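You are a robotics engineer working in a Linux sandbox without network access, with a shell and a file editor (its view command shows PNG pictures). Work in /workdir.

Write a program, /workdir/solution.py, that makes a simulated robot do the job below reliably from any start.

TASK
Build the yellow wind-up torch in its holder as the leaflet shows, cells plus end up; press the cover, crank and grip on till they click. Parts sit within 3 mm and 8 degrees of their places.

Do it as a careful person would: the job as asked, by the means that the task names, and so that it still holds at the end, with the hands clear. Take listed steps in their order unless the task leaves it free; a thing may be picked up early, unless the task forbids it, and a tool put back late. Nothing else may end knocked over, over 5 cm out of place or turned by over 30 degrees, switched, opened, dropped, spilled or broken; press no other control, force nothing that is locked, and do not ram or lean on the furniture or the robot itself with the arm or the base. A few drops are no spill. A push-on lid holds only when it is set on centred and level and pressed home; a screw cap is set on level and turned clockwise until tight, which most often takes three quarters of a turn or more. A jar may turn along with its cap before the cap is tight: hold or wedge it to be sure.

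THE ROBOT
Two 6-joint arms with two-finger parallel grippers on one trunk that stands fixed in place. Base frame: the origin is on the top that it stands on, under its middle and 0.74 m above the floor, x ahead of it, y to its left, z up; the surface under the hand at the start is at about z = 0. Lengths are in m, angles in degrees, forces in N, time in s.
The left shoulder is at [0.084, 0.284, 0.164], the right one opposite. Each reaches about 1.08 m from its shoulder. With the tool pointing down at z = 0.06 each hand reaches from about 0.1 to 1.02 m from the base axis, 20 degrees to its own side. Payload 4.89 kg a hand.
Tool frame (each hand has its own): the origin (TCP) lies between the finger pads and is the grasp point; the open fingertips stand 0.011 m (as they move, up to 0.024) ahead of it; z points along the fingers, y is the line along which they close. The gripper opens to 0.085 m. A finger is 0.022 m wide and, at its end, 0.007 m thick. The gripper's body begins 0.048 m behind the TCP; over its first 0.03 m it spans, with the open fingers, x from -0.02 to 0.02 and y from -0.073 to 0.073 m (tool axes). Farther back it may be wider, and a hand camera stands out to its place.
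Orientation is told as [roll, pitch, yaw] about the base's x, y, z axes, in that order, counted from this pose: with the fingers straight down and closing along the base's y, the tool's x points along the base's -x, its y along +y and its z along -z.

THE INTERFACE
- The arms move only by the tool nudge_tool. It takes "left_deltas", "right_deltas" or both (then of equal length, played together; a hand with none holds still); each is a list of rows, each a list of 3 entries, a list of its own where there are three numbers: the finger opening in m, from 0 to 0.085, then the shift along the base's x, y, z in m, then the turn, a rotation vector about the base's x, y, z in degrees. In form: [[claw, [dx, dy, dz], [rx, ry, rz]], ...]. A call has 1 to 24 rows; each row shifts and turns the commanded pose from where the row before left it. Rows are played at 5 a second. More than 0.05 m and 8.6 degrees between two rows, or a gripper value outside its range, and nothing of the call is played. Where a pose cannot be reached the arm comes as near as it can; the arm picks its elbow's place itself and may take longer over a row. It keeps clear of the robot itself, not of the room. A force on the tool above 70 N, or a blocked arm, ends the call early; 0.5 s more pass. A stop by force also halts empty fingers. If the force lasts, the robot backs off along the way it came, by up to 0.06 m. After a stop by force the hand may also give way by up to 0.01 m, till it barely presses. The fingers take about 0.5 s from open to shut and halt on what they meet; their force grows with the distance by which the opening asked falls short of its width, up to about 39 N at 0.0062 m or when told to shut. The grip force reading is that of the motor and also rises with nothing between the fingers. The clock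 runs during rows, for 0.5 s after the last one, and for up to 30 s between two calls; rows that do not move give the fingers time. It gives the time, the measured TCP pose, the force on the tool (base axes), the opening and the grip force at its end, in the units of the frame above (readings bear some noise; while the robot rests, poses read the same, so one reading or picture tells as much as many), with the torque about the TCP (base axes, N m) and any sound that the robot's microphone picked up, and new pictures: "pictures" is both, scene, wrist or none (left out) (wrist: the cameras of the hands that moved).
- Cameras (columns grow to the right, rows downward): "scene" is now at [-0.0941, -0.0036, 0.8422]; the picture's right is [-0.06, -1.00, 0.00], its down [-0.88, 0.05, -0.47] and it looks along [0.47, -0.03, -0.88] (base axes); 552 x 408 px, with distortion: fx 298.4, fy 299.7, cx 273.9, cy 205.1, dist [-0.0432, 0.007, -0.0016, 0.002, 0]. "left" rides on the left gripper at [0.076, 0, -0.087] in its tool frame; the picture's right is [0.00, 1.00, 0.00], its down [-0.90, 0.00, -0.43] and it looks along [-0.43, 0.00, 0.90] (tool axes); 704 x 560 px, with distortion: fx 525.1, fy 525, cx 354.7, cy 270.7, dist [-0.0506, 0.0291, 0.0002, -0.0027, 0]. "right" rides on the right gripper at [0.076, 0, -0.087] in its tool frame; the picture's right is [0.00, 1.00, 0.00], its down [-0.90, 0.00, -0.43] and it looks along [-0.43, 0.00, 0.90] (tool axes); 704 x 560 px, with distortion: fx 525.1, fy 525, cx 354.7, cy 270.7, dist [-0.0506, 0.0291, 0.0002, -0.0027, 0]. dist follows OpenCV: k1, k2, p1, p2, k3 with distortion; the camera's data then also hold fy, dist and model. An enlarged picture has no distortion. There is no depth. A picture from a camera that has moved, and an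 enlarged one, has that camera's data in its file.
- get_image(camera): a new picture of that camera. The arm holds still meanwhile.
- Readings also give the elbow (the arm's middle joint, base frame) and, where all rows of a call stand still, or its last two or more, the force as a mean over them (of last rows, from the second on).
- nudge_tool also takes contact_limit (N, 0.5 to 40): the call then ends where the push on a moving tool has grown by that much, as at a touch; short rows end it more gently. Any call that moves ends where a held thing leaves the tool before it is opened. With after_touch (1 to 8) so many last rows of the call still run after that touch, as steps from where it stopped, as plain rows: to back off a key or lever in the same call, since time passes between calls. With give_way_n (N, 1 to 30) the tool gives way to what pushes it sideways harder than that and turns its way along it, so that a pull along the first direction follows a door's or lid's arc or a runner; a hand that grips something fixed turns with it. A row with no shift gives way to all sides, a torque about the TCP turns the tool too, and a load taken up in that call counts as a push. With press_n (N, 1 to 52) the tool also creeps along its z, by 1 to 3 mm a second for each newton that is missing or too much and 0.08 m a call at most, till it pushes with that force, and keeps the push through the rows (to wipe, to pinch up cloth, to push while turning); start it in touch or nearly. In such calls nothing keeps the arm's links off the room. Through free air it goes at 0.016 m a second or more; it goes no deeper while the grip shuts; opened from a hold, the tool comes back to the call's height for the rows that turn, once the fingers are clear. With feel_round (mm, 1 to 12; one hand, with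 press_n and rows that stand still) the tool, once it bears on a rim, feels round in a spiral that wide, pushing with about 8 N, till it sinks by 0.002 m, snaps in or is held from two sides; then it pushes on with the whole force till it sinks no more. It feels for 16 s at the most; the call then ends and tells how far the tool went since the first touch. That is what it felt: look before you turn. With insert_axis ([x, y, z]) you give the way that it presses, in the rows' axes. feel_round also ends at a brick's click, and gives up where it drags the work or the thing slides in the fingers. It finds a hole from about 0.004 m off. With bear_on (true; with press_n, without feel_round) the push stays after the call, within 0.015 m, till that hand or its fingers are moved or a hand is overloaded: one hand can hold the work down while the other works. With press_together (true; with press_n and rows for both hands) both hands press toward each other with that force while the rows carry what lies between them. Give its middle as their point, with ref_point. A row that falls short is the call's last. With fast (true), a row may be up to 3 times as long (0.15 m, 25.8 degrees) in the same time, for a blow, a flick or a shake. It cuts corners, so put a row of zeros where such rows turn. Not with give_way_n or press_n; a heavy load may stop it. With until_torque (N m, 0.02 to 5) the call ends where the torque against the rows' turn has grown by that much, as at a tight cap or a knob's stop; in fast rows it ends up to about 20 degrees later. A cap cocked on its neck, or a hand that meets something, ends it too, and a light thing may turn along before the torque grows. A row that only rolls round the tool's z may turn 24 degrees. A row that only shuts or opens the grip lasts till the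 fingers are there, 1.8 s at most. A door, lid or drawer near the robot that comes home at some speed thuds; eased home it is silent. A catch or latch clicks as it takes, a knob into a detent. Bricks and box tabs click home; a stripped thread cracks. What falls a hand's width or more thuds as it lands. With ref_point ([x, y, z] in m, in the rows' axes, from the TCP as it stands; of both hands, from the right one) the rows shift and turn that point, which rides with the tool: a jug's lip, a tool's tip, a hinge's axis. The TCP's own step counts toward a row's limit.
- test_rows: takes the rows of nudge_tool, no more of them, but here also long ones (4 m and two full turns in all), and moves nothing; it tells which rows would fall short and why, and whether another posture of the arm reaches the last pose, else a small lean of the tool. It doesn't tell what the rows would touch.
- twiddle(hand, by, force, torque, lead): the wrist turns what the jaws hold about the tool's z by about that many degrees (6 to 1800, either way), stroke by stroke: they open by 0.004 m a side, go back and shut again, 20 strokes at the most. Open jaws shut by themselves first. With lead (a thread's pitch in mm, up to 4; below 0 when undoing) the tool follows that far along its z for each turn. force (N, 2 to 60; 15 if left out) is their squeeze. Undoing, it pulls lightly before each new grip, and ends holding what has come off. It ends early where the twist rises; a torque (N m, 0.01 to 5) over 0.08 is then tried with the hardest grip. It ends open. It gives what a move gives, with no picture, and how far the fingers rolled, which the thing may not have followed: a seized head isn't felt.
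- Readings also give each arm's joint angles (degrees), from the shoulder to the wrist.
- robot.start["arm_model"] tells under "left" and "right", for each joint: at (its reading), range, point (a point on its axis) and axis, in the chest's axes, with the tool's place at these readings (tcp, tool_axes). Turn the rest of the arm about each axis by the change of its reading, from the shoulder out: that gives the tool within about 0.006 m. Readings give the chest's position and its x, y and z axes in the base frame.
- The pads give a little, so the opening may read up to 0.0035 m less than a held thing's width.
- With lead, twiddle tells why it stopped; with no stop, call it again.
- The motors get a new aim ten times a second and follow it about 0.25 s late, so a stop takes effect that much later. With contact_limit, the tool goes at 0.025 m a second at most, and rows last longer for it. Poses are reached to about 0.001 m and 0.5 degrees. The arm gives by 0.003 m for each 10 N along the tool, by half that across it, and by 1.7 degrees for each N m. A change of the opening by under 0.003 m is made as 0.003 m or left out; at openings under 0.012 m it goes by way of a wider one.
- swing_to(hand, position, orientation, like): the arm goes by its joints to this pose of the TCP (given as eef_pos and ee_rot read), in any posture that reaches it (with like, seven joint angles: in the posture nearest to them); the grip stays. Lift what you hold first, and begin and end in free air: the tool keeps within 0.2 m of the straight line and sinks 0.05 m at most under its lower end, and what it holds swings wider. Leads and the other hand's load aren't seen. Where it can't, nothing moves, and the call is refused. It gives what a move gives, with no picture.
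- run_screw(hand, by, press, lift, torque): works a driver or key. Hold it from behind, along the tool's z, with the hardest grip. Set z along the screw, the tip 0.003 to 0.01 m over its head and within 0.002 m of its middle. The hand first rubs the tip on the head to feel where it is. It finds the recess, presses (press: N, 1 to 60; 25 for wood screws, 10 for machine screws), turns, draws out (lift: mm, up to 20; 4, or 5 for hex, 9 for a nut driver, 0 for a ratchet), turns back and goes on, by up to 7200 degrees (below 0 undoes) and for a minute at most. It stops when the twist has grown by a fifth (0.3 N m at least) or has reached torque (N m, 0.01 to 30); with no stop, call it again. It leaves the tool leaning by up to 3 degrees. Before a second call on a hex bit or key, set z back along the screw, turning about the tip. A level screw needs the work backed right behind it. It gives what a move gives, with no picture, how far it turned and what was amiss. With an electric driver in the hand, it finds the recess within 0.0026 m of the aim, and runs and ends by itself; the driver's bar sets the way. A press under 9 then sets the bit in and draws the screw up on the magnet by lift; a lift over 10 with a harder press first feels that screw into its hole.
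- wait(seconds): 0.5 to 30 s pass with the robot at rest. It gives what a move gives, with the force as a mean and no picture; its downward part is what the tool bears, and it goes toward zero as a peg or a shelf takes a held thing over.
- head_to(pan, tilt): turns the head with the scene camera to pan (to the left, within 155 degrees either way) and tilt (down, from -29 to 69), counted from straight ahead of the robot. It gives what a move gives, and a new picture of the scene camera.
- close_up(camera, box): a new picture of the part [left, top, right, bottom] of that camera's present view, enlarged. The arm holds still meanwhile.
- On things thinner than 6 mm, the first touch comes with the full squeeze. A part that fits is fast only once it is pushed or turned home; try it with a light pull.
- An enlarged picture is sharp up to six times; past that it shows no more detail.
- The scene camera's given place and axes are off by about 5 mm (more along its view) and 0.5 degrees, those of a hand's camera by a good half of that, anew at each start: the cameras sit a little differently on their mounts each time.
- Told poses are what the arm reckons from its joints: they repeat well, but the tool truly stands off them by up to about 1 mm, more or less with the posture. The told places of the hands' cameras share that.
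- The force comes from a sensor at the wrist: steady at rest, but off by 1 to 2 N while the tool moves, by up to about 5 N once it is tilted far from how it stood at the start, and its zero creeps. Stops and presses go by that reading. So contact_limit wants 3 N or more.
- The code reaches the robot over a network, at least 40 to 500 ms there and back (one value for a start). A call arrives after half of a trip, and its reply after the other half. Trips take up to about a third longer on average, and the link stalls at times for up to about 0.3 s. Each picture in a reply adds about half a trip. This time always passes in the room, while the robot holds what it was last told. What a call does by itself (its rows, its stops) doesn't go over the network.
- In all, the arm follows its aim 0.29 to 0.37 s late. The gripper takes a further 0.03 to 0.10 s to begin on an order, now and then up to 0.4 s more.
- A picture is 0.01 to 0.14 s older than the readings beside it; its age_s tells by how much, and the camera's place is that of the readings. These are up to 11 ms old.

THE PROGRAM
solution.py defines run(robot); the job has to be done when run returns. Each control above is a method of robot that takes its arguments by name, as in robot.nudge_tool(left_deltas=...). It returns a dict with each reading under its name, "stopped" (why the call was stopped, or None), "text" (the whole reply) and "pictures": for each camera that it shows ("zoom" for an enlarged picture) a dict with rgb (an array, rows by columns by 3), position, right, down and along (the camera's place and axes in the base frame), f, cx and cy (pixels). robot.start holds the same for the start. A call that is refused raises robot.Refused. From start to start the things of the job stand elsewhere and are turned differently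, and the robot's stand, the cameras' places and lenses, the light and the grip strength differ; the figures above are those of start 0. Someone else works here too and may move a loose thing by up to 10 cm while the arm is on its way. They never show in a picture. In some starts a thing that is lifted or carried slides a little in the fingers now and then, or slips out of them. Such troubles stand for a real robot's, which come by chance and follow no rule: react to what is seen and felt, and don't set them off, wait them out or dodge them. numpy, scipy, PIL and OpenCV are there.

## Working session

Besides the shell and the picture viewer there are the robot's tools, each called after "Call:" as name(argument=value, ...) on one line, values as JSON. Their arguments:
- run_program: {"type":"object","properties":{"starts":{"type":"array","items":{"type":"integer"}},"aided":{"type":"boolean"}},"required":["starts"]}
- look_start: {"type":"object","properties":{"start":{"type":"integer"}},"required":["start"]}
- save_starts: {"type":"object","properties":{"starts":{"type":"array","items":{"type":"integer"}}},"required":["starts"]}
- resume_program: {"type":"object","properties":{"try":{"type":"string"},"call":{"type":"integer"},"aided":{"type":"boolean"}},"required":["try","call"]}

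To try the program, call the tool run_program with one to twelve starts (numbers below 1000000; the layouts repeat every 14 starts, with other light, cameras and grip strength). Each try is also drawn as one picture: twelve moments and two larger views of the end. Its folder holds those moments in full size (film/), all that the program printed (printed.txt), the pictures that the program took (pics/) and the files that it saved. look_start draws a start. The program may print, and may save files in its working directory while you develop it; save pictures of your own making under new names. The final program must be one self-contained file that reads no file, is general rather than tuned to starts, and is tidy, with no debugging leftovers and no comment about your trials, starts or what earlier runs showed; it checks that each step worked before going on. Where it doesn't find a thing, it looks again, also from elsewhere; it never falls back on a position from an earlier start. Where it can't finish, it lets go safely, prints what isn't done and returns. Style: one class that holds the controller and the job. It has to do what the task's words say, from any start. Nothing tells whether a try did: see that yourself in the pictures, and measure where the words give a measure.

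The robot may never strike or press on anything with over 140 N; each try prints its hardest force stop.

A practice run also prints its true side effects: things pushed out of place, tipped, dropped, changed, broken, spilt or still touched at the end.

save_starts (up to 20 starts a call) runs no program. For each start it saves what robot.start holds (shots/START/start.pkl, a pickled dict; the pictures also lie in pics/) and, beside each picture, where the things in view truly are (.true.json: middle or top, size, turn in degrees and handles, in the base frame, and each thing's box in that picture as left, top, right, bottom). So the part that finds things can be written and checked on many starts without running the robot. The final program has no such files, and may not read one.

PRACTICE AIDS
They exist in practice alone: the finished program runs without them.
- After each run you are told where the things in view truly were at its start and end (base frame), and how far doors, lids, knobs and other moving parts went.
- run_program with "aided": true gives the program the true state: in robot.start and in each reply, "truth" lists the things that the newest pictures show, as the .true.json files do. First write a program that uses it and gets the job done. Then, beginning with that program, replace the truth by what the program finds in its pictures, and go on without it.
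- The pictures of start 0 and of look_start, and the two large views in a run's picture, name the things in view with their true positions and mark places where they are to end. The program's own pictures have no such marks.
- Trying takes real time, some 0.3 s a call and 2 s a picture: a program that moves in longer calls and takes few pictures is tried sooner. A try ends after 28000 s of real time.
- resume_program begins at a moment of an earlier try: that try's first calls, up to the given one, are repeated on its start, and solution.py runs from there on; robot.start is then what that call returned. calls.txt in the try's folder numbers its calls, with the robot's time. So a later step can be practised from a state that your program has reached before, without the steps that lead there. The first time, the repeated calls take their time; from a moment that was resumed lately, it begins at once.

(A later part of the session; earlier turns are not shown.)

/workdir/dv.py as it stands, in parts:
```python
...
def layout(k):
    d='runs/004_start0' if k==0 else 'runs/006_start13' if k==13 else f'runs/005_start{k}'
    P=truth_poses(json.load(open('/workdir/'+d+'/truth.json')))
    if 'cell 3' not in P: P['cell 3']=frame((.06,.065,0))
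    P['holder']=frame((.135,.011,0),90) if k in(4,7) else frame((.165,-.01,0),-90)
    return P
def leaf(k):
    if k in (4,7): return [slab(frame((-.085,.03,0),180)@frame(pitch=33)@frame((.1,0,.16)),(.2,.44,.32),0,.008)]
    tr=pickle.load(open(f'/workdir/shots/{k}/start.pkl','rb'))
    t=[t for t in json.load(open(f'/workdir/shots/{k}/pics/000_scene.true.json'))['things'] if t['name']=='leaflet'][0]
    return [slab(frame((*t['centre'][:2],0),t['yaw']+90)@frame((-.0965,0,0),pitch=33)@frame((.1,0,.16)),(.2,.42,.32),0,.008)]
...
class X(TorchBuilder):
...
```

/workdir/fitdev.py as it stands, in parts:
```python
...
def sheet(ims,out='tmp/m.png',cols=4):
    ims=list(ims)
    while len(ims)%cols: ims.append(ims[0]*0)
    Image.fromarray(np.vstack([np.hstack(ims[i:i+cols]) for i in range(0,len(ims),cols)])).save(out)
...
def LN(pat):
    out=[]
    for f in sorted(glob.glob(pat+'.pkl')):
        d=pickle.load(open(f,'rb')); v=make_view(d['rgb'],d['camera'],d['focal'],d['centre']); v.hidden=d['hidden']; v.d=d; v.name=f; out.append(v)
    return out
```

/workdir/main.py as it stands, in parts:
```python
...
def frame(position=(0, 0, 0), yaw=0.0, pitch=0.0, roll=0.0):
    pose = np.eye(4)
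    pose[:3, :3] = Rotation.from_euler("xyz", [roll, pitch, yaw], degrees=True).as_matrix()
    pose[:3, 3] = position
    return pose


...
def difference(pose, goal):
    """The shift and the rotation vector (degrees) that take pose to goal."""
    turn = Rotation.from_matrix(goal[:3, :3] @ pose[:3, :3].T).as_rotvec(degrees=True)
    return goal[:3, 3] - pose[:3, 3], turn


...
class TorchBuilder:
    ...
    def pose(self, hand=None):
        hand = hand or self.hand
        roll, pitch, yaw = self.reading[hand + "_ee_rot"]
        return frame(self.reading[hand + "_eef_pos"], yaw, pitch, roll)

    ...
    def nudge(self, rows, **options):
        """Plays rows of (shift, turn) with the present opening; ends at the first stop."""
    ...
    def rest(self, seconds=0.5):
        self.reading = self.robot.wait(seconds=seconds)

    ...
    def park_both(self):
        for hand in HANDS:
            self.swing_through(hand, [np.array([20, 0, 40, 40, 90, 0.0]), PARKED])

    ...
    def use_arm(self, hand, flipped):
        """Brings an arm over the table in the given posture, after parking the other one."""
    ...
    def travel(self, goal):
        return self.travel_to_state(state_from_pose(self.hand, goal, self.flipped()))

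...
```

```bash
cd /workdir; cat dv.py; cat fitdev.py; cat tmp/phys1.py; tail -50 solution.py
```

```text
import sys; sys.path.insert(0,'/workdir')
import os,pickle,time,glob,json
from fitdev import *
NAMES={'blue gear':'blue gear','bottom case':'case','crank arm':'crank','crank grip':'grip','dynamo':'dynamo','flat lens':'lens','push button':'button','red gear':'red gear','short cell':'cell','switch board':'board','top cover':'cover','triple reflector':'reflector','white gear':'white gear'}
def truth_poses(tr):
    P={}; n=0
    for t in tr:
        k=NAMES.get(t['name'])
        if not k: continue
        if k=='cell': n+=1; k=f'cell {n}'
        T=frame((*t['centre'][:2],t['foot_top_z'][0]),t['yaw'])
        P[k]=T@frame((-.014,0,0)) if k=='crank' else T
    if 'board' in P and 'lens' in P:
        d=P['lens'][:3,3]-P['board'][:3,3]; c=(P['lens'][:3,3]+P['board'][:3,3])/2
        P['rest']=frame((c[0],c[1],0),np.degrees(np.arctan2(d[1],d[0])))
    return P
def layout(k):
    d='runs/004_start0' if k==0 else 'runs/006_start13' if k==13 else f'runs/005_start{k}'
    P=truth_poses(json.load(open('/workdir/'+d+'/truth.json')))
    if 'cell 3' not in P: P['cell 3']=frame((.06,.065,0))
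    P['holder']=frame((.135,.011,0),90) if k in(4,7) else frame((.165,-.01,0),-90)
    return P
def leaf(k):
    if k in (4,7): return [slab(frame((-.085,.03,0),180)@frame(pitch=33)@frame((.1,0,.16)),(.2,.44,.32),0,.008)]
    tr=pickle.load(open(f'/workdir/shots/{k}/start.pkl','rb'))
    t=[t for t in json.load(open(f'/workdir/shots/{k}/pics/000_scene.true.json'))['things'] if t['name']=='leaflet'][0]
    return [slab(frame((*t['centre'][:2],0),t['yaw']+90)@frame((-.0965,0,0),pitch=33)@frame((.1,0,.16)),(.2,.42,.32),0,.008)]
def mmm(T): return '[%.1f %.1f %.1f y%.1f t%.1f]'%(*(T[:3,3]*1000),yaw_of(T),tilt_of(T))
class X(TorchBuilder):
    n=0
    def note(s,tag,extra,score,view,name,pose):
        s.n+=1; os.makedirs('v',exist_ok=True); f=f'v/{s.n:03d}_{tag}_{name.replace(" ","")}'
        Image.fromarray(draw(view,[(KINDS[name].shape,pose)],size=480,count=900)).save(f+'.png')
        pickle.dump(dict(rgb=view.rgb,camera=view.camera,focal=view.focal,centre=view.centre,hidden=view.hidden,name=name,pose=pose,tool=s.pose(),score=score),open(f+'.pkl','wb'))
        print(f'  {s.n} {tag} {name} {extra} score {score:.2f} {mmm(pose)}')
import re,sys,glob,pickle,time
exec(open('/workdir/main.py').read())
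np.set_printoptions(precision=3,suppress=True,linewidth=200)
from PIL import Image
def view_of(d,x=None):
    A=np.array([d['right'],d['down'],d['along']],float); U,_,V=np.linalg.svd(A); A=U@V; p=np.array(d['position'],float)
    if x is not None: p=p+A.T@x[:3]; A=Rotation.from_rotvec(x[3:6]).as_matrix()@A
    T=np.eye(4); T[:3,:3]=A.T; T[:3,3]=p; rgb=d['rgb']
    if 'dist' in d and np.any(d['dist']):
        K=np.array([[d['f'],0,d['cx']],[0,d.get('fy',d['f']),d['cy']],[0,0,1.]]); K2=K.copy(); K2[1,1]=d['f']
        rgb=cv2.undistort(rgb,K,np.array(d['dist'],float),None,K2)
    return make_view(rgb,T,d['f'],(d['cx'],d['cy']))
def LV(pat):
    out=[]
    for f in sorted(glob.glob(pat)):
        xf=f.rsplit('/',1)[0]+'/x.npy'
        v=view_of(pickle.load(open(f,'rb')),np.load(xf) if glob.glob(xf) else None); v.name=f; out.append(v)
    return out
def draw(v,items,crop=True,size=480,flip=True,count=1500):
    im=v.rgb.copy(); allp=[]
    k=2; im=cv2.resize(im,None,fx=k,fy=k,interpolation=cv2.INTER_CUBIC)
    for shape,pose in items:
        m=edge_marks(v,shape,pose,count)
        if not len(m.points): continue
        f=edge_offsets(v,m,pose,3); px=(project(v,f.points)+.5)*k-.5; allp.append(px)
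        for p,o,c in zip(px,f.offsets,f.clarity):
            cv2.circle(im,(int(p[0]*16),int(p[1]*16)),16,(0,255,0) if abs(o)<1.2 and c>.3 else (255,0,255),-1,cv2.LINE_AA,4)
    if crop and allp:
        P=np.vstack(allp); c=(P.min(0)+P.max(0))/2; h=(P.max(0)-P.min(0)).max()/2*1.12+8
    else: c=np.array(im.shape[1::-1])/2; h=c.max()
    s=size/(2*h); im=cv2.GaussianBlur(im,(0,0),max(.01,.4/s)) if s<.8 else im
    im=cv2.warpAffine(im,np.array([[s,0,size/2-s*c[0]],[0,s,size/2-s*c[1]]]),(size,size),flags=cv2.INTER_LINEAR)
    return np.ascontiguousarray(im[::-1,::-1]) if flip else im
def sheet(ims,out='tmp/m.png',cols=4):
    ims=list(ims)
    while len(ims)%cols: ims.append(ims[0]*0)
    Image.fromarray(np.vstack([np.hstack(ims[i:i+cols]) for i in range(0,len(ims),cols)])).save(out)
NUM=re.compile(r'(?<![\w.])(\d+\.\d+)(?![\w.])')
def tune(src,groups,reaches=(8,8,6,6,4,4,3,3,3,2,2),pspread=(2,2,.3,.1,.1,3),sig=0.7,count=1500,jit=0.15):
    """floats in src are tuned. groups: list of [views,pose]. each view gets a small own shift too"""
    names=NUM.findall(src); p0=np.array([float(n) for n in names]); p=p0.copy(); n=len(p)
    def text(p,fmt='%r'):
        it=iter(p); return NUM.sub(lambda m:(fmt%float(next(it))),src)
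    def build(p): return eval(text(p,'(%r)'),globals())
    sc=np.array(pspread,float)*np.repeat([MM,np.pi/180],3); nv=sum(len(g[0]) for g in groups)
    N=n+6*len(groups)+2*nv; tot=np.zeros(N)
    for reach in reaches:
        S=build(p); D=[(build(p+np.eye(n)[i]*.01).edges[:,:2]-S.edges[:,:2])/.01 for i in range(n)]
        H=np.eye(N)*5; b=-5*tot; iv=0
        for gi,(vs,T) in enumerate(groups):
            for v in vs:
                m=edge_marks(v,S,T,count)
                if len(m.points):
                    f=edge_offsets(v,m,T,reach); J=np.zeros((len(m.points),N)); g=f.gain@T[:3,:3]
                    for i in range(n): d=D[i][m.index]; J[:,i]=((d[:,0]+m.share[:,None]*(d[:,1]-d[:,0]))*g).sum(1)*sig
                    J[:,n+6*gi:n+6*gi+6]=twist_gain(f,T)*sc
                    k=n+6*len(groups)+2*iv; J[:,k:k+2]=-(f.gain@v.camera[:3,:2])*jit*MM*0.2
                    H+=J.T@(J*f.weights[:,None]); b+=J.T@(f.offsets*f.weights)
                iv+=1
        st=np.linalg.solve(H,b); tot+=st; p=p+st[:n]*sig; iv=0
        for gi,g in enumerate(groups):
            g[1]=twisted(g[1],st[n+6*gi:n+6*gi+6]*sc)
            for v in g[0]:
                k=n+6*len(groups)+2*iv; v.camera=twisted(v.camera,np.r_[st[k:k+2]*jit*MM*0.2,0,0,0,0]); iv+=1
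    S=build(p); print(text(p,'%.2f'))
    for vs,T in groups: print('  at',T[:3,3]*1000,'yaw %.2f tilt %.2f'%(yaw_of(T),tilt_of(T)),'support',np.array([support([v],S,T) for v in vs]))
    return S
A='runs/007_start4/v/'; B='runs/008_start10/v/'
def start(src,vs,pos,yaws=(0,),reach=.006):
    S=eval(src,globals()); T,s=search(vs[0],S,[frame(pos,y) for y in yaws],reach)
    T=refine(vs[:1],S,T,(2,2,0,0,0,3)); T=refine(vs,S,T,(2,2,.3,0,0,3),(12,8,6,4))
    return [vs,T]
def start(src,vs,pos,yaws=(0,),reach=.004):
    S=eval(src,globals()); T,s=search(vs[0],S,[frame(pos,y) for y in yaws],reach)
    T,s=search(vs[0],S,[frame(T[:3,3],y) for y in yaws],.0015)
    T=refine(vs[:1],S,T,(2,2,0,0,0,3),(3,2)); T=refine(vs,S,T,(2,2,.3,0,0,3),(8,6,4))
    return [vs,T]
ims=[]
def job(src,specs,show=2,jit=.3,**kw):
    g=[start(src,sum([LV(q) for q in p.split()],[]),pos,yaws) for p,pos,yaws in specs]
    S=tune(src,g,jit=jit,**kw)
    l=[(v,T) for vs,T in g for v in vs]
    for v,T in l[:show]: ims.append(draw(v,[(S,T)],size=480,count=900))
def spin(shape,a): return placed(shape,frame(yaw=a))
def LN(pat):
    out=[]
    for f in sorted(glob.glob(pat+'.pkl')):
        d=pickle.load(open(f,'rb')); v=make_view(d['rgb'],d['camera'],d['focal'],d['centre']); v.hidden=d['hidden']; v.d=d; v.name=f; out.append(v)
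    return out
import sys; sys.path.insert(0,'/workdir')
from dv import *
K=9
class Y(X):
    def err(s,goal):
        sh,t=difference(s.pose(),goal); return f'err {np.round(sh*1000,2)} {np.round(t,2)}'
    def step(s,name):
        entry=KINDS[name]
        plan=s.plans(name,s.seats(name))[0]
        s.use_arm(plan.hand,plan.flipped)
        if s.hand not in s.calibrated:
            s.poses['holder']=s.calibrate(); print('holder',mmm(s.poses['holder']))
        s.opening[s.hand]=plan.hold.width+TAKING_PLAY
        up=frame((0,0,HOVER))
        assert s.travel(s.poses[name]@plan.grasp@up)
        s.rest()
        pose,score,view=s.locate(name,0.008,6); s.note('hover',plan.hand+str(plan.flipped),score,view,name,pose); s.poses[name]=pose
        goal=pose@plan.grasp
        s.glide(goal@frame((0,0,0.02))); s.glide(goal,0.004,contact_limit=6); print(s.err(goal),s.reading['stopped'])
        p2,score,view=s.locate(name,0.002,0); s.note('open','',score,view,name,p2)
        s.set_fingers(0); print('width',s.width(),s.reading[s.hand+'_grasp_force'],s.force())
        s.held=name; s.in_hand=inverse(s.pose())@p2; print('in hand',mmm(s.in_hand))
        s.in_hand[1,3]=(inverse(plan.grasp))[1,3]
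        s.move(s.pose()@up)
        k=[np.allclose(g,plan.goal,atol=1e-2) for g in s.seats(name)]; k=k.index(True) if True in k else 0
        rel=inverse(plan.goal)@plan.release
        top=max(apply(s.poses[n],corners_of(n))[:,2].max() for n in ['holder']+s.done)
        seat=s.seats(name)[k]
        rise=top+0.012-seat[2,3]
        assert s.travel(moved(seat@rel,UP*rise)),s.reading['stopped']
        s.rest()
        p,score,view=s.locate(name,0.002,2,(1,1,.3,1,1,2)); s.note('held','',score,view,name,p)
        p3=settle(view,entry.shape,p,(3,3,3,5,5,2*(entry.period>0))); print('   tight',mmm(inverse(s.pose())@p),'free',mmm(inverse(s.pose())@p3))
        s.in_hand=inverse(s.pose())@p
        if name not in('case','cover'):
            h,score,view=s.locate(entry.host,0.002,1,(1,1,.5,.1,.1,1)); s.note('host','',score,view,entry.host,h); s.poses[entry.host]=h
        seat=s.seats(name)[k]
        if not entry.period: seat=seat@frame(yaw=yaw_of(inverse(seat)@seat@rel@s.in_hand))
        ih=frame(s.in_hand[:3,3],yaw_of(s.in_hand))
        goal=seat@inverse(ih)
        s.glide(moved(goal,UP*rise)); s.glide(moved(goal,UP*(entry.entry+0.002))); print(s.err(moved(goal,UP*(entry.entry+0.002))))
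        log=[]
        for i in range(int(entry.entry/MM)+8):
            s.nudge([(-UP*MM,np.zeros(3))]); d=(s.pose()[:3,3]-goal[:3,3])*1000; f=s.force()
            log.append('%.1f:%.0f,%.0f,%.0f'%(d[2],*f)+('!'+str(s.reading.get('sound')) if s.reading.get('sound') else ''))
            if f[2]>(10 if not entry.clicks else 45) or s.reading['stopped']: break
        print('  ',' '.join(log),s.err(goal))
        if entry.clicks:
            s.nudge([(np.zeros(3),np.zeros(3))]*10,press_n=45); print(s.err(goal),[l for l in s.reading['text'].split('\n') if 'sound' in l or 'click' in l],s.reading['stopped'])
        if s.force()[2]>4: s.nudge([(UP*s.force()[2]*0.25*MM,np.zeros(3))])
        s.held=None; s.poses[name]=seat; s.done.append(name)
        s.set_fingers(plan.hold.width+LEAVING_PLAY)
        s.move(moved(s.pose(),UP*0.045)); s.rest()
        p,score,view=s.locate(name,0.002,2,(1,1,1,1,1,2)); s.note('seat',mmm(inverse(seat)@p),score,view,name,p)
        if name in('case','board','cover','crank'): s.poses[name]=p
def run(robot):
    b=Y(robot); b.park_both(); b.poses=layout(K); b.furniture=leaf(K); b.done=[]
    for name in STEPS[:8]: b.step(name)
    b.park()
import sys; sys.path.insert(0,'/workdir')
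from dv import *
def run(robot):
    b=X(robot); b.reading=robot.start; b.hand='right'; b.poses=layout(9); b.furniture=leaf(9)
    b.glide(frame((0.165,0,0.08),60)); b.rest()
    Z=np.zeros(3); P=b.pose()
    def show(): 
        sh,t=difference(P,b.pose()); return '%.1f,%.1f,%.1f|%.1f,%.1f,%.1f'%(*(sh*1000),*t)
    print(b.reading['right_eef_pos'],b.reading['right_ee_rot'])
    def seq(tag,steps):
        o=[]
        for d in steps:
            b.nudge([(np.array(d[:3])*MM,np.array(d[3:]))]); o.append(show())
        print(tag,'  '.join(o))
    seq('rx',[(0,0,0,.15,0,0)]*9); seq('-rx',[(0,0,0,-.15,0,0)]*9)
    seq('ry',[(0,0,0,0,.15,0)]*8); seq('rz',[(0,0,0,0,0,.15)]*8)
    o=[]
    for i in range(7):
        b.reading=robot.swing_to(hand='right',position=[0.165+i*0.00025,0,0.08],orientation=[0,0,60]); b.rest(); o.append(show())
    print('swing','  '.join(o))
    o=[]
    for i in range(7):
        b.nudge([(np.array([0.00025,0,0]),Z)],give_way_n=20); o.append(show())
    print('give','  '.join(o))
    o=[]
    for i in range(7):
        b.nudge([(np.array([0.00025,0,0]),Z)],contact_limit=20); o.append(show())
    print('limit','  '.join(o))
```

```bash
cd /workdir; cat > solution.py <<'EOF'
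import sys; sys.path.insert(0,'/workdir')
from dv import *
def run(robot):
    b=X(robot); b.park_both(); b.poses=layout(9); b.furniture=leaf(9)
    b.use_arm('right',False)
    b.travel(frame((0.165,0,0.08),60)); b.rest()
    print(sorted(b.reading.keys())); print(b.reading['text'])
    Z=np.zeros(3); P=b.pose()
    def show(): 
        sh,t=difference(P,b.pose()); return '%.1f,%.1f,%.1f|%.1f,%.1f,%.1f'%(*(sh*1000),*t)
    print(b.reading['right_eef_pos'],b.reading['right_ee_rot'])
    def seq(tag,steps,**k):
        o=[]
        for d in steps:
            b.nudge([(np.array(d[:3])*MM,np.array(d[3:]))],**k); o.append(show())
        print(tag,'  '.join(o))
    seq('rx',[(0,0,0,.15,0,0)]*9); seq('-rx',[(0,0,0,-.15,0,0)]*9)
    seq('ry',[(0,0,0,0,.15,0)]*8); seq('rz',[(0,0,0,0,0,.15)]*8)
    o=[]
    for i in range(7):
        b.reading=robot.swing_to(hand='right',position=[0.165+i*0.00025,0,0.08],orientation=[0,0,60]); b.rest(); o.append(show())
    print('swing','  '.join(o))
    seq('give',[(.25,0,0,0,0,0)]*7,give_way_n=20)
    seq('limit',[(.25,0,0,0,0,0)]*7,contact_limit=20)
    seq('ref',[(.25,0,0,0,0,0)]*7,ref_point=[0,0,-.03])
    seq('plain',[(.25,0,0,0,0,0)]*7)
EOF
```

```text
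(no output)
```

Call:
run_program(starts=[9], aided=true)

```text
start 9: the program ran to its end; ended at 87 s after 85 calls; force stops 0; side effects: none; picture: runs/013_start9/film.png
truly, at the start (base frame, m): bottom case middle [0.299, 0.208, 0.016], turned -93.0 degrees; short cell middle [0.323, 0.026, 0.009], turned -104.0 degrees; short cell middle [0.167, 0.173, 0.009], turned -51.0 degrees; short cell middle [0.157, 0.259, 0.009], turned 11.0 degrees; dynamo middle [0.241, 0.1, 0.01], turned -50.0 degrees; white gear middle [0.226, 0.221, 0.006], turned -95.0 degrees; blue gear middle [0.049, 0.077, 0.006], turned -69.0 degrees; red gear middle [0.02, 0.245, 0.013], turned -92.0 degrees; switch board middle [0.013, -0.11, 0.018], turned -88.0 degrees; triple reflector middle [0.174, -0.167, 0.013], turned -91.0 degrees; flat lens middle [0.014, -0.15, 0.018], turned -88.0 degrees; top cover middle [0.24, -0.285, 0.014], turned -85.0 degrees; crank arm middle [0.103, -0.192, 0.008], turned 7.0 degrees; crank grip middle [0.049, -0.248, 0.008], turned -99.0 degrees; leaflet middle [0.474, 0.011, 0.133], turned -97.0 degrees; gear carton middle [0.53, 0.44, 0.065], turned -87.0 degrees
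truly, at the end (base frame, m): bottom case middle [0.299, 0.208, 0.016], turned -93.0 degrees; short cell middle [0.167, 0.173, 0.009], turned -51.0 degrees; short cell middle [0.157, 0.259, 0.009], turned 11.0 degrees; dynamo middle [0.241, 0.1, 0.01], turned -50.0 degrees; white gear middle [0.226, 0.221, 0.006], turned -95.0 degrees; blue gear middle [0.049, 0.077, 0.006], turned -69.0 degrees; red gear middle [0.02, 0.245, 0.013], turned -92.0 degrees; switch board middle [0.013, -0.11, 0.018], turned -88.0 degrees; flat lens middle [0.014, -0.15, 0.018], turned -88.0 degrees; top cover middle [0.24, -0.285, 0.014], turned -85.0 degrees; crank arm middle [0.103, -0.192, 0.008], turned 7.0 degrees; crank grip middle [0.049, -0.248, 0.008], turned -99.0 degrees; slotted rest middle [0.013, -0.13, 0.005], turned -88.0 degrees; leaflet middle [0.474, 0.011, 0.133], turned -97.0 degrees
, 11.4, 11.6, 90.0, 0.1]
left_elbow: [0.053, 0.4172, 0.5891]
right_eef_pos: [0.1651, -0.0006, 0.0799]
right_ee_rot: [0.3, -0.1, 59.8]
right_contact_force: [0.2, -0.4, 0.1]
right_mean force: [0.09, -0.13, 0.26]
right_ft_torque: [0.06, 0.03, -0.01]
right_gripper_width: 0.0853
right_grasp_force: 0.1
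right_joint angles: [57.7, 3.1, 0.0, 129.7, 132.9, 89.7, -2.1]
right_elbow: [0.0662, -0.3971, 0.5879]
chest position: [-0.0, 0.0, 0.164]
chest axes: [[1.0, 0.0, 0.0], [0.0, 1.0, 0.0], [0.0, 0.0, 1.0]]
head pan, tilt: [-4.3, 71.6]
[0.1651, -0.0006, 0.0799] [0.3, -0.1, 59.8]
rx 0.0,0.0,0.0|0.0,0.0,0.0  0.0,0.0,0.0|0.0,0.0,0.0  0.0,-0.1,0.0|0.4,-0.0,0.0  -0.1,-0.1,0.0|0.4,-0.0,0.0  0.0,-0.1,0.0|0.4,-0.0,0.0  -0.1,-0.1,0.0|0.4,-0.0,0.0  0.0,-0.2,0.0|1.0,-0.1,0.0  -0.1,-0.2,0.0|1.0,-0.1,0.0  -0.1,-0.2,0.0|1.0,-0.1,0.0
-rx -0.1,-0.2,0.0|1.0,-0.1,0.0  -0.1,-0.2,0.0|1.0,-0.1,0.0  -0.1,-0.2,0.0|1.0,-0.1,0.0  -0.1,-0.1,0.0|0.4,-0.0,0.0  -0.1,-0.1,0.0|0.4,-0.0,0.0  -0.1,-0.1,0.0|0.4,-0.0,0.0  -0.1,0.0,-0.1|0.0,0.0,0.0  -0.1,0.0,0.0|0.0,0.0,0.0  -0.1,0.0,0.0|0.0,0.0,0.0
ry -0.1,0.0,0.0|0.0,0.0,0.0  -0.1,0.0,-0.1|0.0,0.0,0.0  0.1,0.0,0.0|0.0,0.4,-0.0  0.0,0.0,-0.1|0.0,0.4,-0.0  0.0,0.0,-0.1|0.0,0.4,-0.0  0.0,0.0,-0.1|0.0,0.4,-0.0  0.2,0.0,-0.1|0.1,1.0,-0.0  0.1,0.0,-0.1|0.1,1.0,-0.0
rz 0.1,0.0,-0.1|0.1,1.0,-0.0  0.2,0.0,-0.1|0.1,1.0,0.5  0.2,0.0,-0.1|0.1,1.0,0.5  0.2,0.0,-0.1|0.1,1.0,0.5  0.2,0.0,-0.1|0.1,1.0,0.5  0.2,0.0,-0.1|0.1,1.0,1.0  0.2,0.0,-0.1|0.1,1.0,1.0  0.2,0.0,-0.1|0.1,1.0,1.0
swing -0.4,0.6,0.0|-0.1,-0.3,0.1  -0.4,0.6,0.0|-0.1,-0.3,0.1  0.8,0.7,-0.1|-0.1,-0.3,0.1  0.8,0.7,-0.2|-0.1,-0.3,0.1  0.8,0.7,-0.2|-0.1,-0.3,0.1  0.8,0.7,-0.1|-0.1,-0.3,0.1  1.8,0.5,-0.1|-0.1,-0.3,0.1
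give 1.8,0.5,-0.1|-0.1,-0.3,0.1  1.8,0.5,-0.1|-0.1,-0.3,0.1  1.8,0.5,-0.1|-0.1,-0.3,0.1  1.8,0.5,-0.1|-0.1,-0.3,0.1  2.7,0.4,-0.2|-0.1,-0.3,0.1  2.7,0.4,-0.2|-0.1,-0.3,0.1  2.7,0.4,-0.2|-0.1,-0.3,0.1
limit 2.7,0.4,-0.2|-0.1,-0.3,0.1  2.7,0.4,-0.2|-0.1,-0.3,0.1  3.9,0.4,-0.1|-0.1,-0.3,0.1  3.8,0.4,-0.2|-0.1,-0.3,0.1  3.8,0.4,-0.2|-0.1,-0.3,0.1  3.8,0.4,-0.2|-0.1,-0.3,0.1  3.9,0.4,-0.1|-0.1,-0.3,0.1
ref 4.8,0.4,-0.2|-0.1,-0.3,0.1  4.7,0.4,-0.2|-0.1,-0.3,0.1  4.7,0.4,-0.2|-0.1,-0.3,0.1  4.7,0.4,-0.2|-0.1,-0.3,0.1  4.7,0.4,-0.2|-0.1,-0.3,0.1  5.9,0.0,-0.4|-0.1,-0.3,0.1  5.8,0.0,-0.4|-0.1,-0.3,0.1
plain 5.8,0.0,-0.4|-0.1,-0.3,0.1  5.8,0.0,-0.4|-0.1,-0.3,0.1  5.8,0.0,-0.4|-0.1,-0.3,0.1  6.4,-0.1,-0.4|-0.1,-0.3,0.1  6.4,-0.1,-0.4|-0.1,-0.3,0.1  6.4,-0.1,-0.4|-0.1,-0.3,0.1  6.4,-0.1,-0.4|-0.1,-0.3,0.1
```

```bash
cd /workdir; head -c 2500 runs/013_start9/printed.txt; echo; cat runs/010_start9/printed.txt | cut -c1-420
```

```text
['chest axes', 'chest position', 'clock', 'head pan, tilt', 'left_contact_force', 'left_ee_rot', 'left_eef_pos', 'left_elbow', 'left_ft_torque', 'left_grasp_force', 'left_gripper_width', 'left_joint angles', 'left_mean force', 'pictures', 'right_contact_force', 'right_ee_rot', 'right_eef_pos', 'right_elbow', 'right_ft_torque', 'right_grasp_force', 'right_gripper_width', 'right_joint angles', 'right_mean force', 'stopped', 'text', 'truth']
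clock: 16.5
left_eef_pos: [-0.0573, 0.2273, 0.7304]
left_ee_rot: [0.0, 0.1, -84.9]
left_contact_force: [-0.6, 0.2, 0.0]
left_mean force: [-0.36, 0.23, 0.09]
left_ft_torque: [-0.01, -0.09, 0.01]
left_gripper_width: 0.0853
left_grasp_force: 0.1
left_joint angles: [85.0, 0.4, 0.0, 11.4, 11.6, 90.0, 0.1]
left_elbow: [0.053, 0.4172, 0.5891]
right_eef_pos: [0.1651, -0.0006, 0.0799]
right_ee_rot: [0.3, -0.1, 59.8]
right_contact_force: [0.2, -0.4, 0.1]
right_mean force: [0.09, -0.13, 0.26]
right_ft_torque: [0.06, 0.03, -0.01]
right_gripper_width: 0.0853
right_grasp_force: 0.1
right_joint angles: [57.7, 3.1, 0.0, 129.7, 132.9, 89.7, -2.1]
right_elbow: [0.0662, -0.3971, 0.5879]
chest position: [-0.0, 0.0, 0.164]
chest axes: [[1.0, 0.0, 0.0], [0.0, 1.0, 0.0], [0.0, 0.0, 1.0]]
head pan, tilt: [-4.3, 71.6]
[0.1651, -0.0006, 0.0799] [0.3, -0.1, 59.8]
rx 0.0,0.0,0.0|0.0,0.0,0.0  0.0,0.0,0.0|0.0,0.0,0.0  0.0,-0.1,0.0|0.4,-0.0,0.0  -0.1,-0.1,0.0|0.4,-0.0,0.0  0.0,-0.1,0.0|0.4,-0.0,0.0  -0.1,-0.1,0.0|0.4,-0.0,0.0  0.0,-0.2,0.0|1.0,-0.1,0.0  -0.1,-0.2,0.0|1.0,-0.1,0.0  -0.1,-0.2,0.0|1.0,-0.1,0.0
-rx -0.1,-0.2,0.0|1.0,-0.1,0.0  -0.1,-0.2,0.0|1.0,-0.1,0.0  -0.1,-0.2,0.0|1.0,-0.1,0.0  -0.1,-0.1,0.0|0.4,-0.0,0.0  -0.1,-0.1,0.0|0.4,-0.0,0.0  -0.1,-0.1,0.0|0.4,-0.0,0.0  -0.1,0.0,-0.1|0.0,0.0,0.0  -0.1,0.0,0.0|0.0,0.0,0.0  -0.1,0.0,0.0|0.0,0.0,0.0
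ry -0.1,0.0,0.0|0.0,0.0,0.0  -0.1,0.0,-0.1|0.0,0.0,0.0  0.1,0.0,0.0|0.0,0.4,-0.0  0.0,0.0,-0.1|0.0,0.4,-0.0  0.0,0.0,-0.1|0.0,0.4,-0.0  0.0,0.0,-0.1|0.0,0.4,-0.0  0.2,0.0,-0.1|0.1,1.0,-0.0  0.1,0.0,-0.1|0.1,1.0,-0.0
rz 0.1,0.0,-0.1|0.1,1.0,-0.0  0.2,0.0,-0.1|0.1,1.0,0.5  0.2,0.0,-0.1|0.1,1.0,0.5  0.2,0.0,-0.1|0.1,1.0,0.5  0.2,0.0,-0.1|0.1,1.0,0.5  0.2,0.0,-0.1|0.1,1.0,1.0  0.2,0.0,-0.1|0.1,1.0,1.0  0.2,0.0,-0.1|0.1,1.0,1.0
swing -0.4,0.6,0.0|-0.1,-0.3,0.1  -0.4,0.6,0.0|-0.1,-0.3,0.1  0.8,0.7,-0.1|-0.1,-0.3,0.1  0.8,0.7,-0.2|-0.1,-0.3,0.1  0.8,0.7,-0.2|-0.1,-0.3,0.1  0.8,0.7,-0.1|-0.1,-0.3,0.1  1.8,0.5,-0.1|-0.1,-0.3,0.1
give 1.8,0.5,-0.1|-0.1,-0.3,0.1  1.8,0.5,-0.1|-0.1,-0.3,0.1  1.8,0.5,-0.1|-0.1,-0.3,0
  1 calibrate holder 0 score 0.62 [164.4 -11.8 0.6 y-89.7 t0.0]
  2 calibrate holder 90 score 0.55 [165.6 -10.2 0.0 y-89.8 t0.0]
  3 calibrate holder 150 score 0.67 [165.8 -9.9 0.4 y-89.8 t0.0]
  4 calibrate holder -150 score 0.76 [164.7 -9.4 0.8 y-89.7 t0.0]
  5 calibrate holder -90 score 0.61 [163.7 -9.9 0.6 y-89.5 t0.0]
  6 calibrate holder 180 score 0.61 [164.6 -10.6 -0.6 y-89.7 t0.0]
holder [164.7 -10.5 0.0 y-89.3 t0.0]
  7 hover case rightFalse score 0.57 [299.3 208.3 0.0 y-92.9 t0.0]
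err [-1.08  0.32 -0.4 ] [-0.11 -0.19 -0.18] None
  8 open case  score 0.44 [299.2 208.8 0.1 y-92.9 t0.0]
width 0.0562 33.9 [-0.1  0.  -0.3]
in hand [0.8 0.8 -22.6 y179.9 t0.1]
  9 held case  score 0.42 [165.3 -8.5 28.3 y-89.4 t0.3]
   tight [0.7 -0.1 -22.6 y-180.0 t0.1] free [0.1 -0.1 -21.3 y-179.6 t0.2]
err [-0.14 -0.12 -0.  ] [ 0.3  -0.1   0.29]
   9.1:0,-0,-0 8.2:-0,0,0 6.9:0,-0,-0 6.2:-0,-2,2 5.7:-0,-2,2 5.2:-1,-6,6 4.9:-1,-6,6 3.7:-0,-6,6 3.4:-0,-5,6 2.3:-1,-6,9 2.2:-0,-6,8 1.9:-2,-7,13 err [-0.04  1.18 -1.9 ] [0.3  0.2  0.39]
  10 seat case [1.8 -0.0 0.4 y-0.0 t0.1] score 0.61 [164.8 -12.2 8.4 y-89.3 t0.1]
  11 hover cell 1 rightFalse score 0.70 [322.8 26.1 0.0 y-104.0 t0.0]
err [ 0.14  0.65 -0.11] [-0.1   0.01  0.1 ] None
  12 open cell 1  score 0.71 [323.1 25.9 0.1 y-104.0 t0.0]
width 0.014 33.8 [ 0.  -0.2  0.2]
in hand [0.7 0.2 -33.7 y-99.9 t0.1]
  13 held cell 1  score 0.63 [182.5 -34.9 51.1 y0.9 t0.1]
   tight [0.9 -0.1 -33.7 y-99.9 t0.1] free [0.2 -0.0 -32.5 y-99.9 t0.3]
  14 host case  score 0.66 [164.3 -12.4 8.4 y-89.3 t0.1]
err [-0.01 -0.05  0.61] [ 0.19  0.03 -0.23]
   6.3:-0,0,0 5.2:-0,0,1 5.2:-0,0,1 4.9:-0,1,3 2.8:0,0,0 1.6:0,0,0 0.6:0,0,0 -0.4:0,0,0 -0.6:0,-0,3 -0.6:-1,-1,6 -0.6:-1,-2,9 -0.6:-2,-2,12 err [-0.01  0.05  0.61] [ 0.19  0.03 -0.23]
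  15 seat cell 1 [0.1 -0.7 -0.0 y0.0 t0.2] score 0.64 [181.1 -37.4 11.4 y0.8 t0.1]
  16 hover cell 2 rightFalse score 0.65 [166.8 173.4 0.0 y-51.0 t0.0]
err [-0.43 -0.29 -0.32] [ 0.15 -0.16  0.1 ] None
  17 open cell 2  score 0.69 [166.9 173.8 0.1 y-51.0 t0.0]
width 0.014 33.8 [-0.2  0.2 -0.2]
in hand [0.1 0.3 -33.8 y-119.9 t0.2]
  18 held cell 2  score 0.59 [149.0 -36.2 50.8 y-79.2 t0.3]
   tight [0.1 -0.1 -33.8 y-119.9 t0.2] free [-0.7 -0.1 -32.3 y-119.9 t0.5]
  19 host case  score 0.68 [164.5 -12.8 8.5 y-89.3 t0.1]
err [-0.21 -0.02 -0.41] [-0.08 -0.4  -0.02]
   8.4:-0,0,0 7.1:0,0,0 6.2:-0,0,0 4.9:-0,0,0 3.8:0,0,0 2.8:0,0,-0 1.9:-0,0,0 0.7:0,0,0 -0.1:0,0,0 -0.4:0,0,2 -0.4:-1,-1,6 -0.4:-1,-1,6 -0.4:-1,-1,10 -0.4:-2,-2,12 err [-0.51 -0.22  0.39] [-0.01 -0.34 -0.02]
  20 seat cell 2 [0.2 -0.7 0.1 y0.0 t0.2] score 0.57 [147.7 -37.8 11.6 y-79.2 t0.1]
  21 hover cell 3 rightFalse score 0.66 [157.1 259.2 0.0 y11.0 t0.0]
err [ 0.29 -0.25 -0.51] [ 0.38  0.19 -0.1 ] None
  22 open cell 3  score 0.67 [156.9 259.7 0.1 y11.0 t0.0]
width 0.014 33.9 [0.1 0.3 0.4]
in hand [0.7 0.1 -33.9 y-59.6 t0.4]
  23 held cell 3  score 0.60 [164.4 -37.6 52.1 y121.1 t0.5]
   tight [0.6 0.0 -33.9 y-59.6 t0.4] free [-0.1 0.0 -32.6 y-59.6 t0.7]
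  24 host case  score 0.66 [164.4 -12.8 8.6 y-89.4 t0.1]
err [ 0.27 -0.05  0.37] [ 0.09 -0.29 -0.24]
   6.3:0,-0,0 5.5:0,-0,0 4.8:-0,0,1 3.5:-0,0,0 2.5:-0,0,0 1.6:-0,-0,0 0.6:0,0,-0 0.6:0,-0,-0 -0.6:-0,-0,3 -0.6:-0,-0,4 -0.6:-1,-1,6 -0.6:-2,-1,9 -0.7:-2,-2,12 err [ 0.47 -0.25  0.67] [ 0.09 -0.19 -0.24]
  25 seat cell 3 [0.1 -0.2 0.2 y-0.0 t0.2] score 0.60 [164.8 -37.2 11.7 y121.0 t0.1]
  26 hover dynamo rightFalse score 0.60 [241.4 100.1 -0.0 y-50.0 t0.0]
err [ 1.02 -0.22 -0.41] [ 0.32  0.16 -0.  ] None
  27 open dynamo  score 0.73 [241.6 100.8 0.0 y-50.0 t0.0]
width 0.0068 33.7 [-0.3  0.1  0.2]
in hand [1.1 -0.6 -36.4 y-110.0 t0.4]
  28 held dynamo  score 0.55 [154.9 42.4 51.6 y30.6 t0.7]
   tight [1.1 -0.0 -36.4 y-110.0 t0.3] free [1.0 -0.0 -36.3 y-110.0 t0.4]
  29 host case  score 0.58 [165.3 -13.1 8.7 y-89.6 t0.1]
err [-0.58 -0.07 -0.26] [-0.17 -0.3  -0.28]
   6.1:0,-0,-0 4.9:-0,0,0 3.8:0,-0,0 3.3:-1,0,2 2.2:-1,0,1 0.6:-0,-0,-0 -0.6:-0,-0,0 -0.8:0,-0,3 -0.8:-0,-0,3 -0.8:-1,2,5 -1.0:-1,-1,8 -1.0:-2,0,11 err [-0.08 -0.37  1.04] [-0.24 -0.23 -0.28]
  30 seat dynamo [0.4 -0.3 -0.2 y0.0 t0.2] score 0.59 [157.4 41.3 11.6 y30.4 t0.2]
  31 hover white gear rightFalse score 0.23 [225.9 218.3 -0.0 y-95.0 t0.0]
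err [-0.16  0.7  -0.6 ] [ 0.  -0.  -0.3] None
  32 open white gear  score 0.34 [226.5 221.8 0.0 y-95.0 t0.0]
width 0.0083 33.3 [-0.1 -0.4  0.5]
in hand [3.9 1.4 -29.8 y-159.8 t0.0]
  33 held white gear  score 0.37 [169.3 33.4 52.0 y-39.0 t0.1]
   tight [4.1 -0.0 -29.8 y-159.8 t0.0] free [3.6 -0.1 -29.1 y-159.8 t0.5]
  34 host case  score 0.64 [165.4 -13.2 8.8 y-89.8 t0.1]
err [ 0.15 -0.57 -0.18] [ 0.04  0.1  -0.29]
   10.8:-0,-0,0 9.5:-0,-0,0 8.6:0,-0,0 7.5:0,-0,-0 6.6:-0,0,1 5.5:-0,0,0 4.4:-0,0,0 3.4:0,0,0 2.2:0,-0,1 1.5:-0,0,0 0.3:-0,0,0 -0.7:-0,0,1 -0.7:-0,-0,3 -0.8:-1,-1,6 -0.8:-1,-2,9 -0.8:-1,0,11 err [ 0.25 -0.97  0.82] [-0.19  0.09 -0.29]
  35 seat white gear [-0.5 -0.4 0.0 y0.0 t0.1] score 0.32 [170.9 28.8 22.9 y-39.6 t0.1]
  36 hover blue gear rightTrue score 0.40 [48.1 76.8 0.0 y-69.0 t0.0]
err [ 0.7  -0.93  0.04] [-0.03 -0.36  0.1 ] None
  37 open blue gear  score 0.38 [47.6 76.2 0.1 y-69.0 t0.0]
width 0.0086 33.8 [0.  0.2 0.6]
in hand [1.0 1.2 -29.1 y60.1 t0.4]
  38 held blue gear  score 0.20 [159.5 10.5 52.7 y-39.8 t0.3]
   tight [0.9 -0.0 -29.1 y60.1 t0.3] free [0.2 0.0 -28.2 y60.1 t0.3]
  39 host case  score 0.59 [164.8 -12.6 8.8 y-88.9 t0.1]
err [-0.22  0.15  0.16] [ 0.07 -0.08 -0.1 ]
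   11.5:-0,-0,0 10.4:-0,-0,-0 9.3:-0,0,0 8.3:-0,-0,0 7.1:-0,-0,0 6.3:-0,-1,0 5.2:0,-0,-0 4.1:-0,-0,0 2.9:-0,-1,0 2.1:-0,-0,-0 0.8:-0,-0,0 -0.2:-0,-0,0 -0.9:-0,-0,2 -0.9:-0,-0,3 -0.9:-0,-1,6 -1.0:-0,-0,9 -1.0:-0,-0,11 err [-0.02  0.15  0.96] [ 0.17 -0.1  -0.1 ]
  40 seat blue gear [-0.5 0.6 0.2 y-0.0 t0.1] score 0.33 [159.1 12.4 27.0 y-38.8 t0.1]
  41 hover red gear rightFalse score 0.36 [20.0 244.8 0.0 y-92.0 t0.0]
err [ 0.04  0.45 -0.09] [ 0.31 -0.07 -0.3 ] None
  42 open red gear  score 0.35 [20.4 245.1 0.0 y-92.0 t0.0]
width 0.0115 33.8 [-0.2 -0.2  0. ]
in hand [1.1 0.2 -28.9 y-150.3 t0.3]
  43 held red gear  score 0.26 [169.2 -6.6 52.4 y-49.3 t0.8]
   tight [2.2 -0.4 -28.9 y-150.3 t0.3] free [2.2 -0.3 -28.9 y-150.3 t0.5]
  44 host case  score 0.61 [164.6 -12.8 8.8 y-89.2 t0.1]
err [0.74 0.9  0.02] [-0.31 -0.06  0.1 ]
   11.6:0,0,0 9.7:0,-0,0 8.8:0,-0,0 8.7:0,-1,3 8.7:-0,-1,6 8.7:-1,-2,9 8.6:-1,-3,12 err [ 0.64  0.6  -8.58] [-0.31 -0.06  0.1 ]
  45 seat red gear [-0.3 -2.6 -0.0 y0.0 t0.0] score 0.07 [166.6 -10.9 30.8 y-49.5 t0.1]
```

```bash
cd /workdir; ls runs/010_start9/v | grep png | tr '\n' ' '; ls runs/007_start4/v | tr '\n' ' '; ls runs/008_start10/v | tr '\n' ' '; cat mont.py; ls shots; ls start0/pics
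```

```text
001_calibrate_holder.png 002_calibrate_holder.png 003_calibrate_holder.png 004_calibrate_holder.png 005_calibrate_holder.png 006_calibrate_holder.png 007_hover_case.png 008_open_case.png 009_held_case.png 010_seat_case.png 011_hover_cell1.png 012_open_cell1.png 013_held_cell1.png 014_host_case.png 015_seat_cell1.png 016_hover_cell2.png 017_open_cell2.png 018_held_cell2.png 019_host_case.png 020_seat_cell2.png 021_hover_cell3.png 022_open_cell3.png 023_held_cell3.png 024_host_case.png 025_seat_cell3.png 026_hover_dynamo.png 027_open_dynamo.png 028_held_dynamo.png 029_host_case.png 030_seat_dynamo.png 031_hover_whitegear.png 032_open_whitegear.png 033_held_whitegear.png 034_host_case.png 035_seat_whitegear.png 036_hover_bluegear.png 037_open_bluegear.png 038_held_bluegear.png 039_host_case.png 040_seat_bluegear.png 041_hover_redgear.png 042_open_redgear.png 043_held_redgear.png 044_host_case.png 045_seat_redgear.png blue_0_20.pkl board_-45_30.pkl board_-76_25.pkl board_0_89.pkl board_104_35.pkl board_14_20.pkl button_0_20.pkl button_0_89.pkl cal_-100_65.pkl cal_-60_65.pkl cal_0_45.pkl cal_0_65.pkl cal_0_85.pkl cal_100_65.pkl cal_30_75.pkl cell_0_20.pkl cell_0_89.pkl crank_-45_30.pkl crank_-76_25.pkl crank_0_89.pkl crank_14_20.pkl dynamo_0_20.pkl grip_0_35.pkl grip_0_89.pkl holderA_0_25.pkl holderB_0_88.pkl lens_-45_30.pkl lens_-76_25.pkl lens_0_89.pkl lens_104_35.pkl lens_14_20.pkl mast_-20_10.pkl mast_-35_25.pkl mast_-60_35.pkl mast_0_25.pkl refl_-45_30.pkl refl_-76_25.pkl refl_0_89.pkl refl_14_20.pkl x.npy blue_-90_45.pkl blue_0_88.pkl blue_180_45.pkl calB_-90_65.pkl calB_0_65.pkl calB_90_65.pkl cal_-100_65.pkl cal_0_65.pkl cal_100_65.pkl cal_150_75.pkl cal_30_75.pkl cal_60_65.pkl case0_-145_25.pkl case0_-145_55.pkl case0_-145_88.pkl case0_-55_50.pkl case0_125_50.pkl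 case1_-145_25.pkl case1_-145_55.pkl case1_-55_50.pkl case1_125_50.pkl case2_-145_25.pkl case2_-145_55.pkl case2_125_50.pkl cover0_-90_45.pkl cover0_150_25.pkl cover0_180_45.pkl cover0_90_45.pkl cover1_-90_45.pkl cover1_150_25.pkl cover1_180_45.pkl cover1_90_45.pkl dynamo_0_45.pkl dynamo_90_45.pkl red_0_30.pkl red_0_45.pkl white_-90_45.pkl white_0_45.pkl white_180_30.pkl white_90_88.pkl x.npy import sys
from PIL import Image
def mont(files,out,cols=2,scale=1.0):
    ims=[Image.open(f).convert('RGB') for f in files]
    ims=[i.resize((int(i.width*scale),int(i.height*scale)),Image.LANCZOS) for i in ims]
    w=max(i.width for i in ims);h=max(i.height for i in ims)
    rows=(len(ims)+cols-1)//cols
    M=Image.new('RGB',(w*cols,h*rows))
    for k,i in enumerate(ims): M.paste(i,((k%cols)*w,(k//cols)*h))
    M.save(out)
if __name__=='__main__':
    mont(sys.argv[4:],sys.argv[1],int(sys.argv[2]),float(sys.argv[3]))
0
1
10
11
12
13
2
3
4
5
6
7
8
9
000_left.json
000_left.png
000_right.json
000_right.png
000_scene.json
000_scene.png
```

```bash
cd /workdir; python - <<'EOF'
from dv import *
ims=[]
for n in ['031','032','033','035','036','038','040','041','042','043','044','028']:
    v=LN(f'runs/010_start9/v/{n}*')[0]
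    ims.append(cv2.resize(v.rgb[::-1,::-1],(440,350),interpolation=cv2.INTER_AREA))
sheet(ims,cols=4)
EOF
```

```text
(no output)
```

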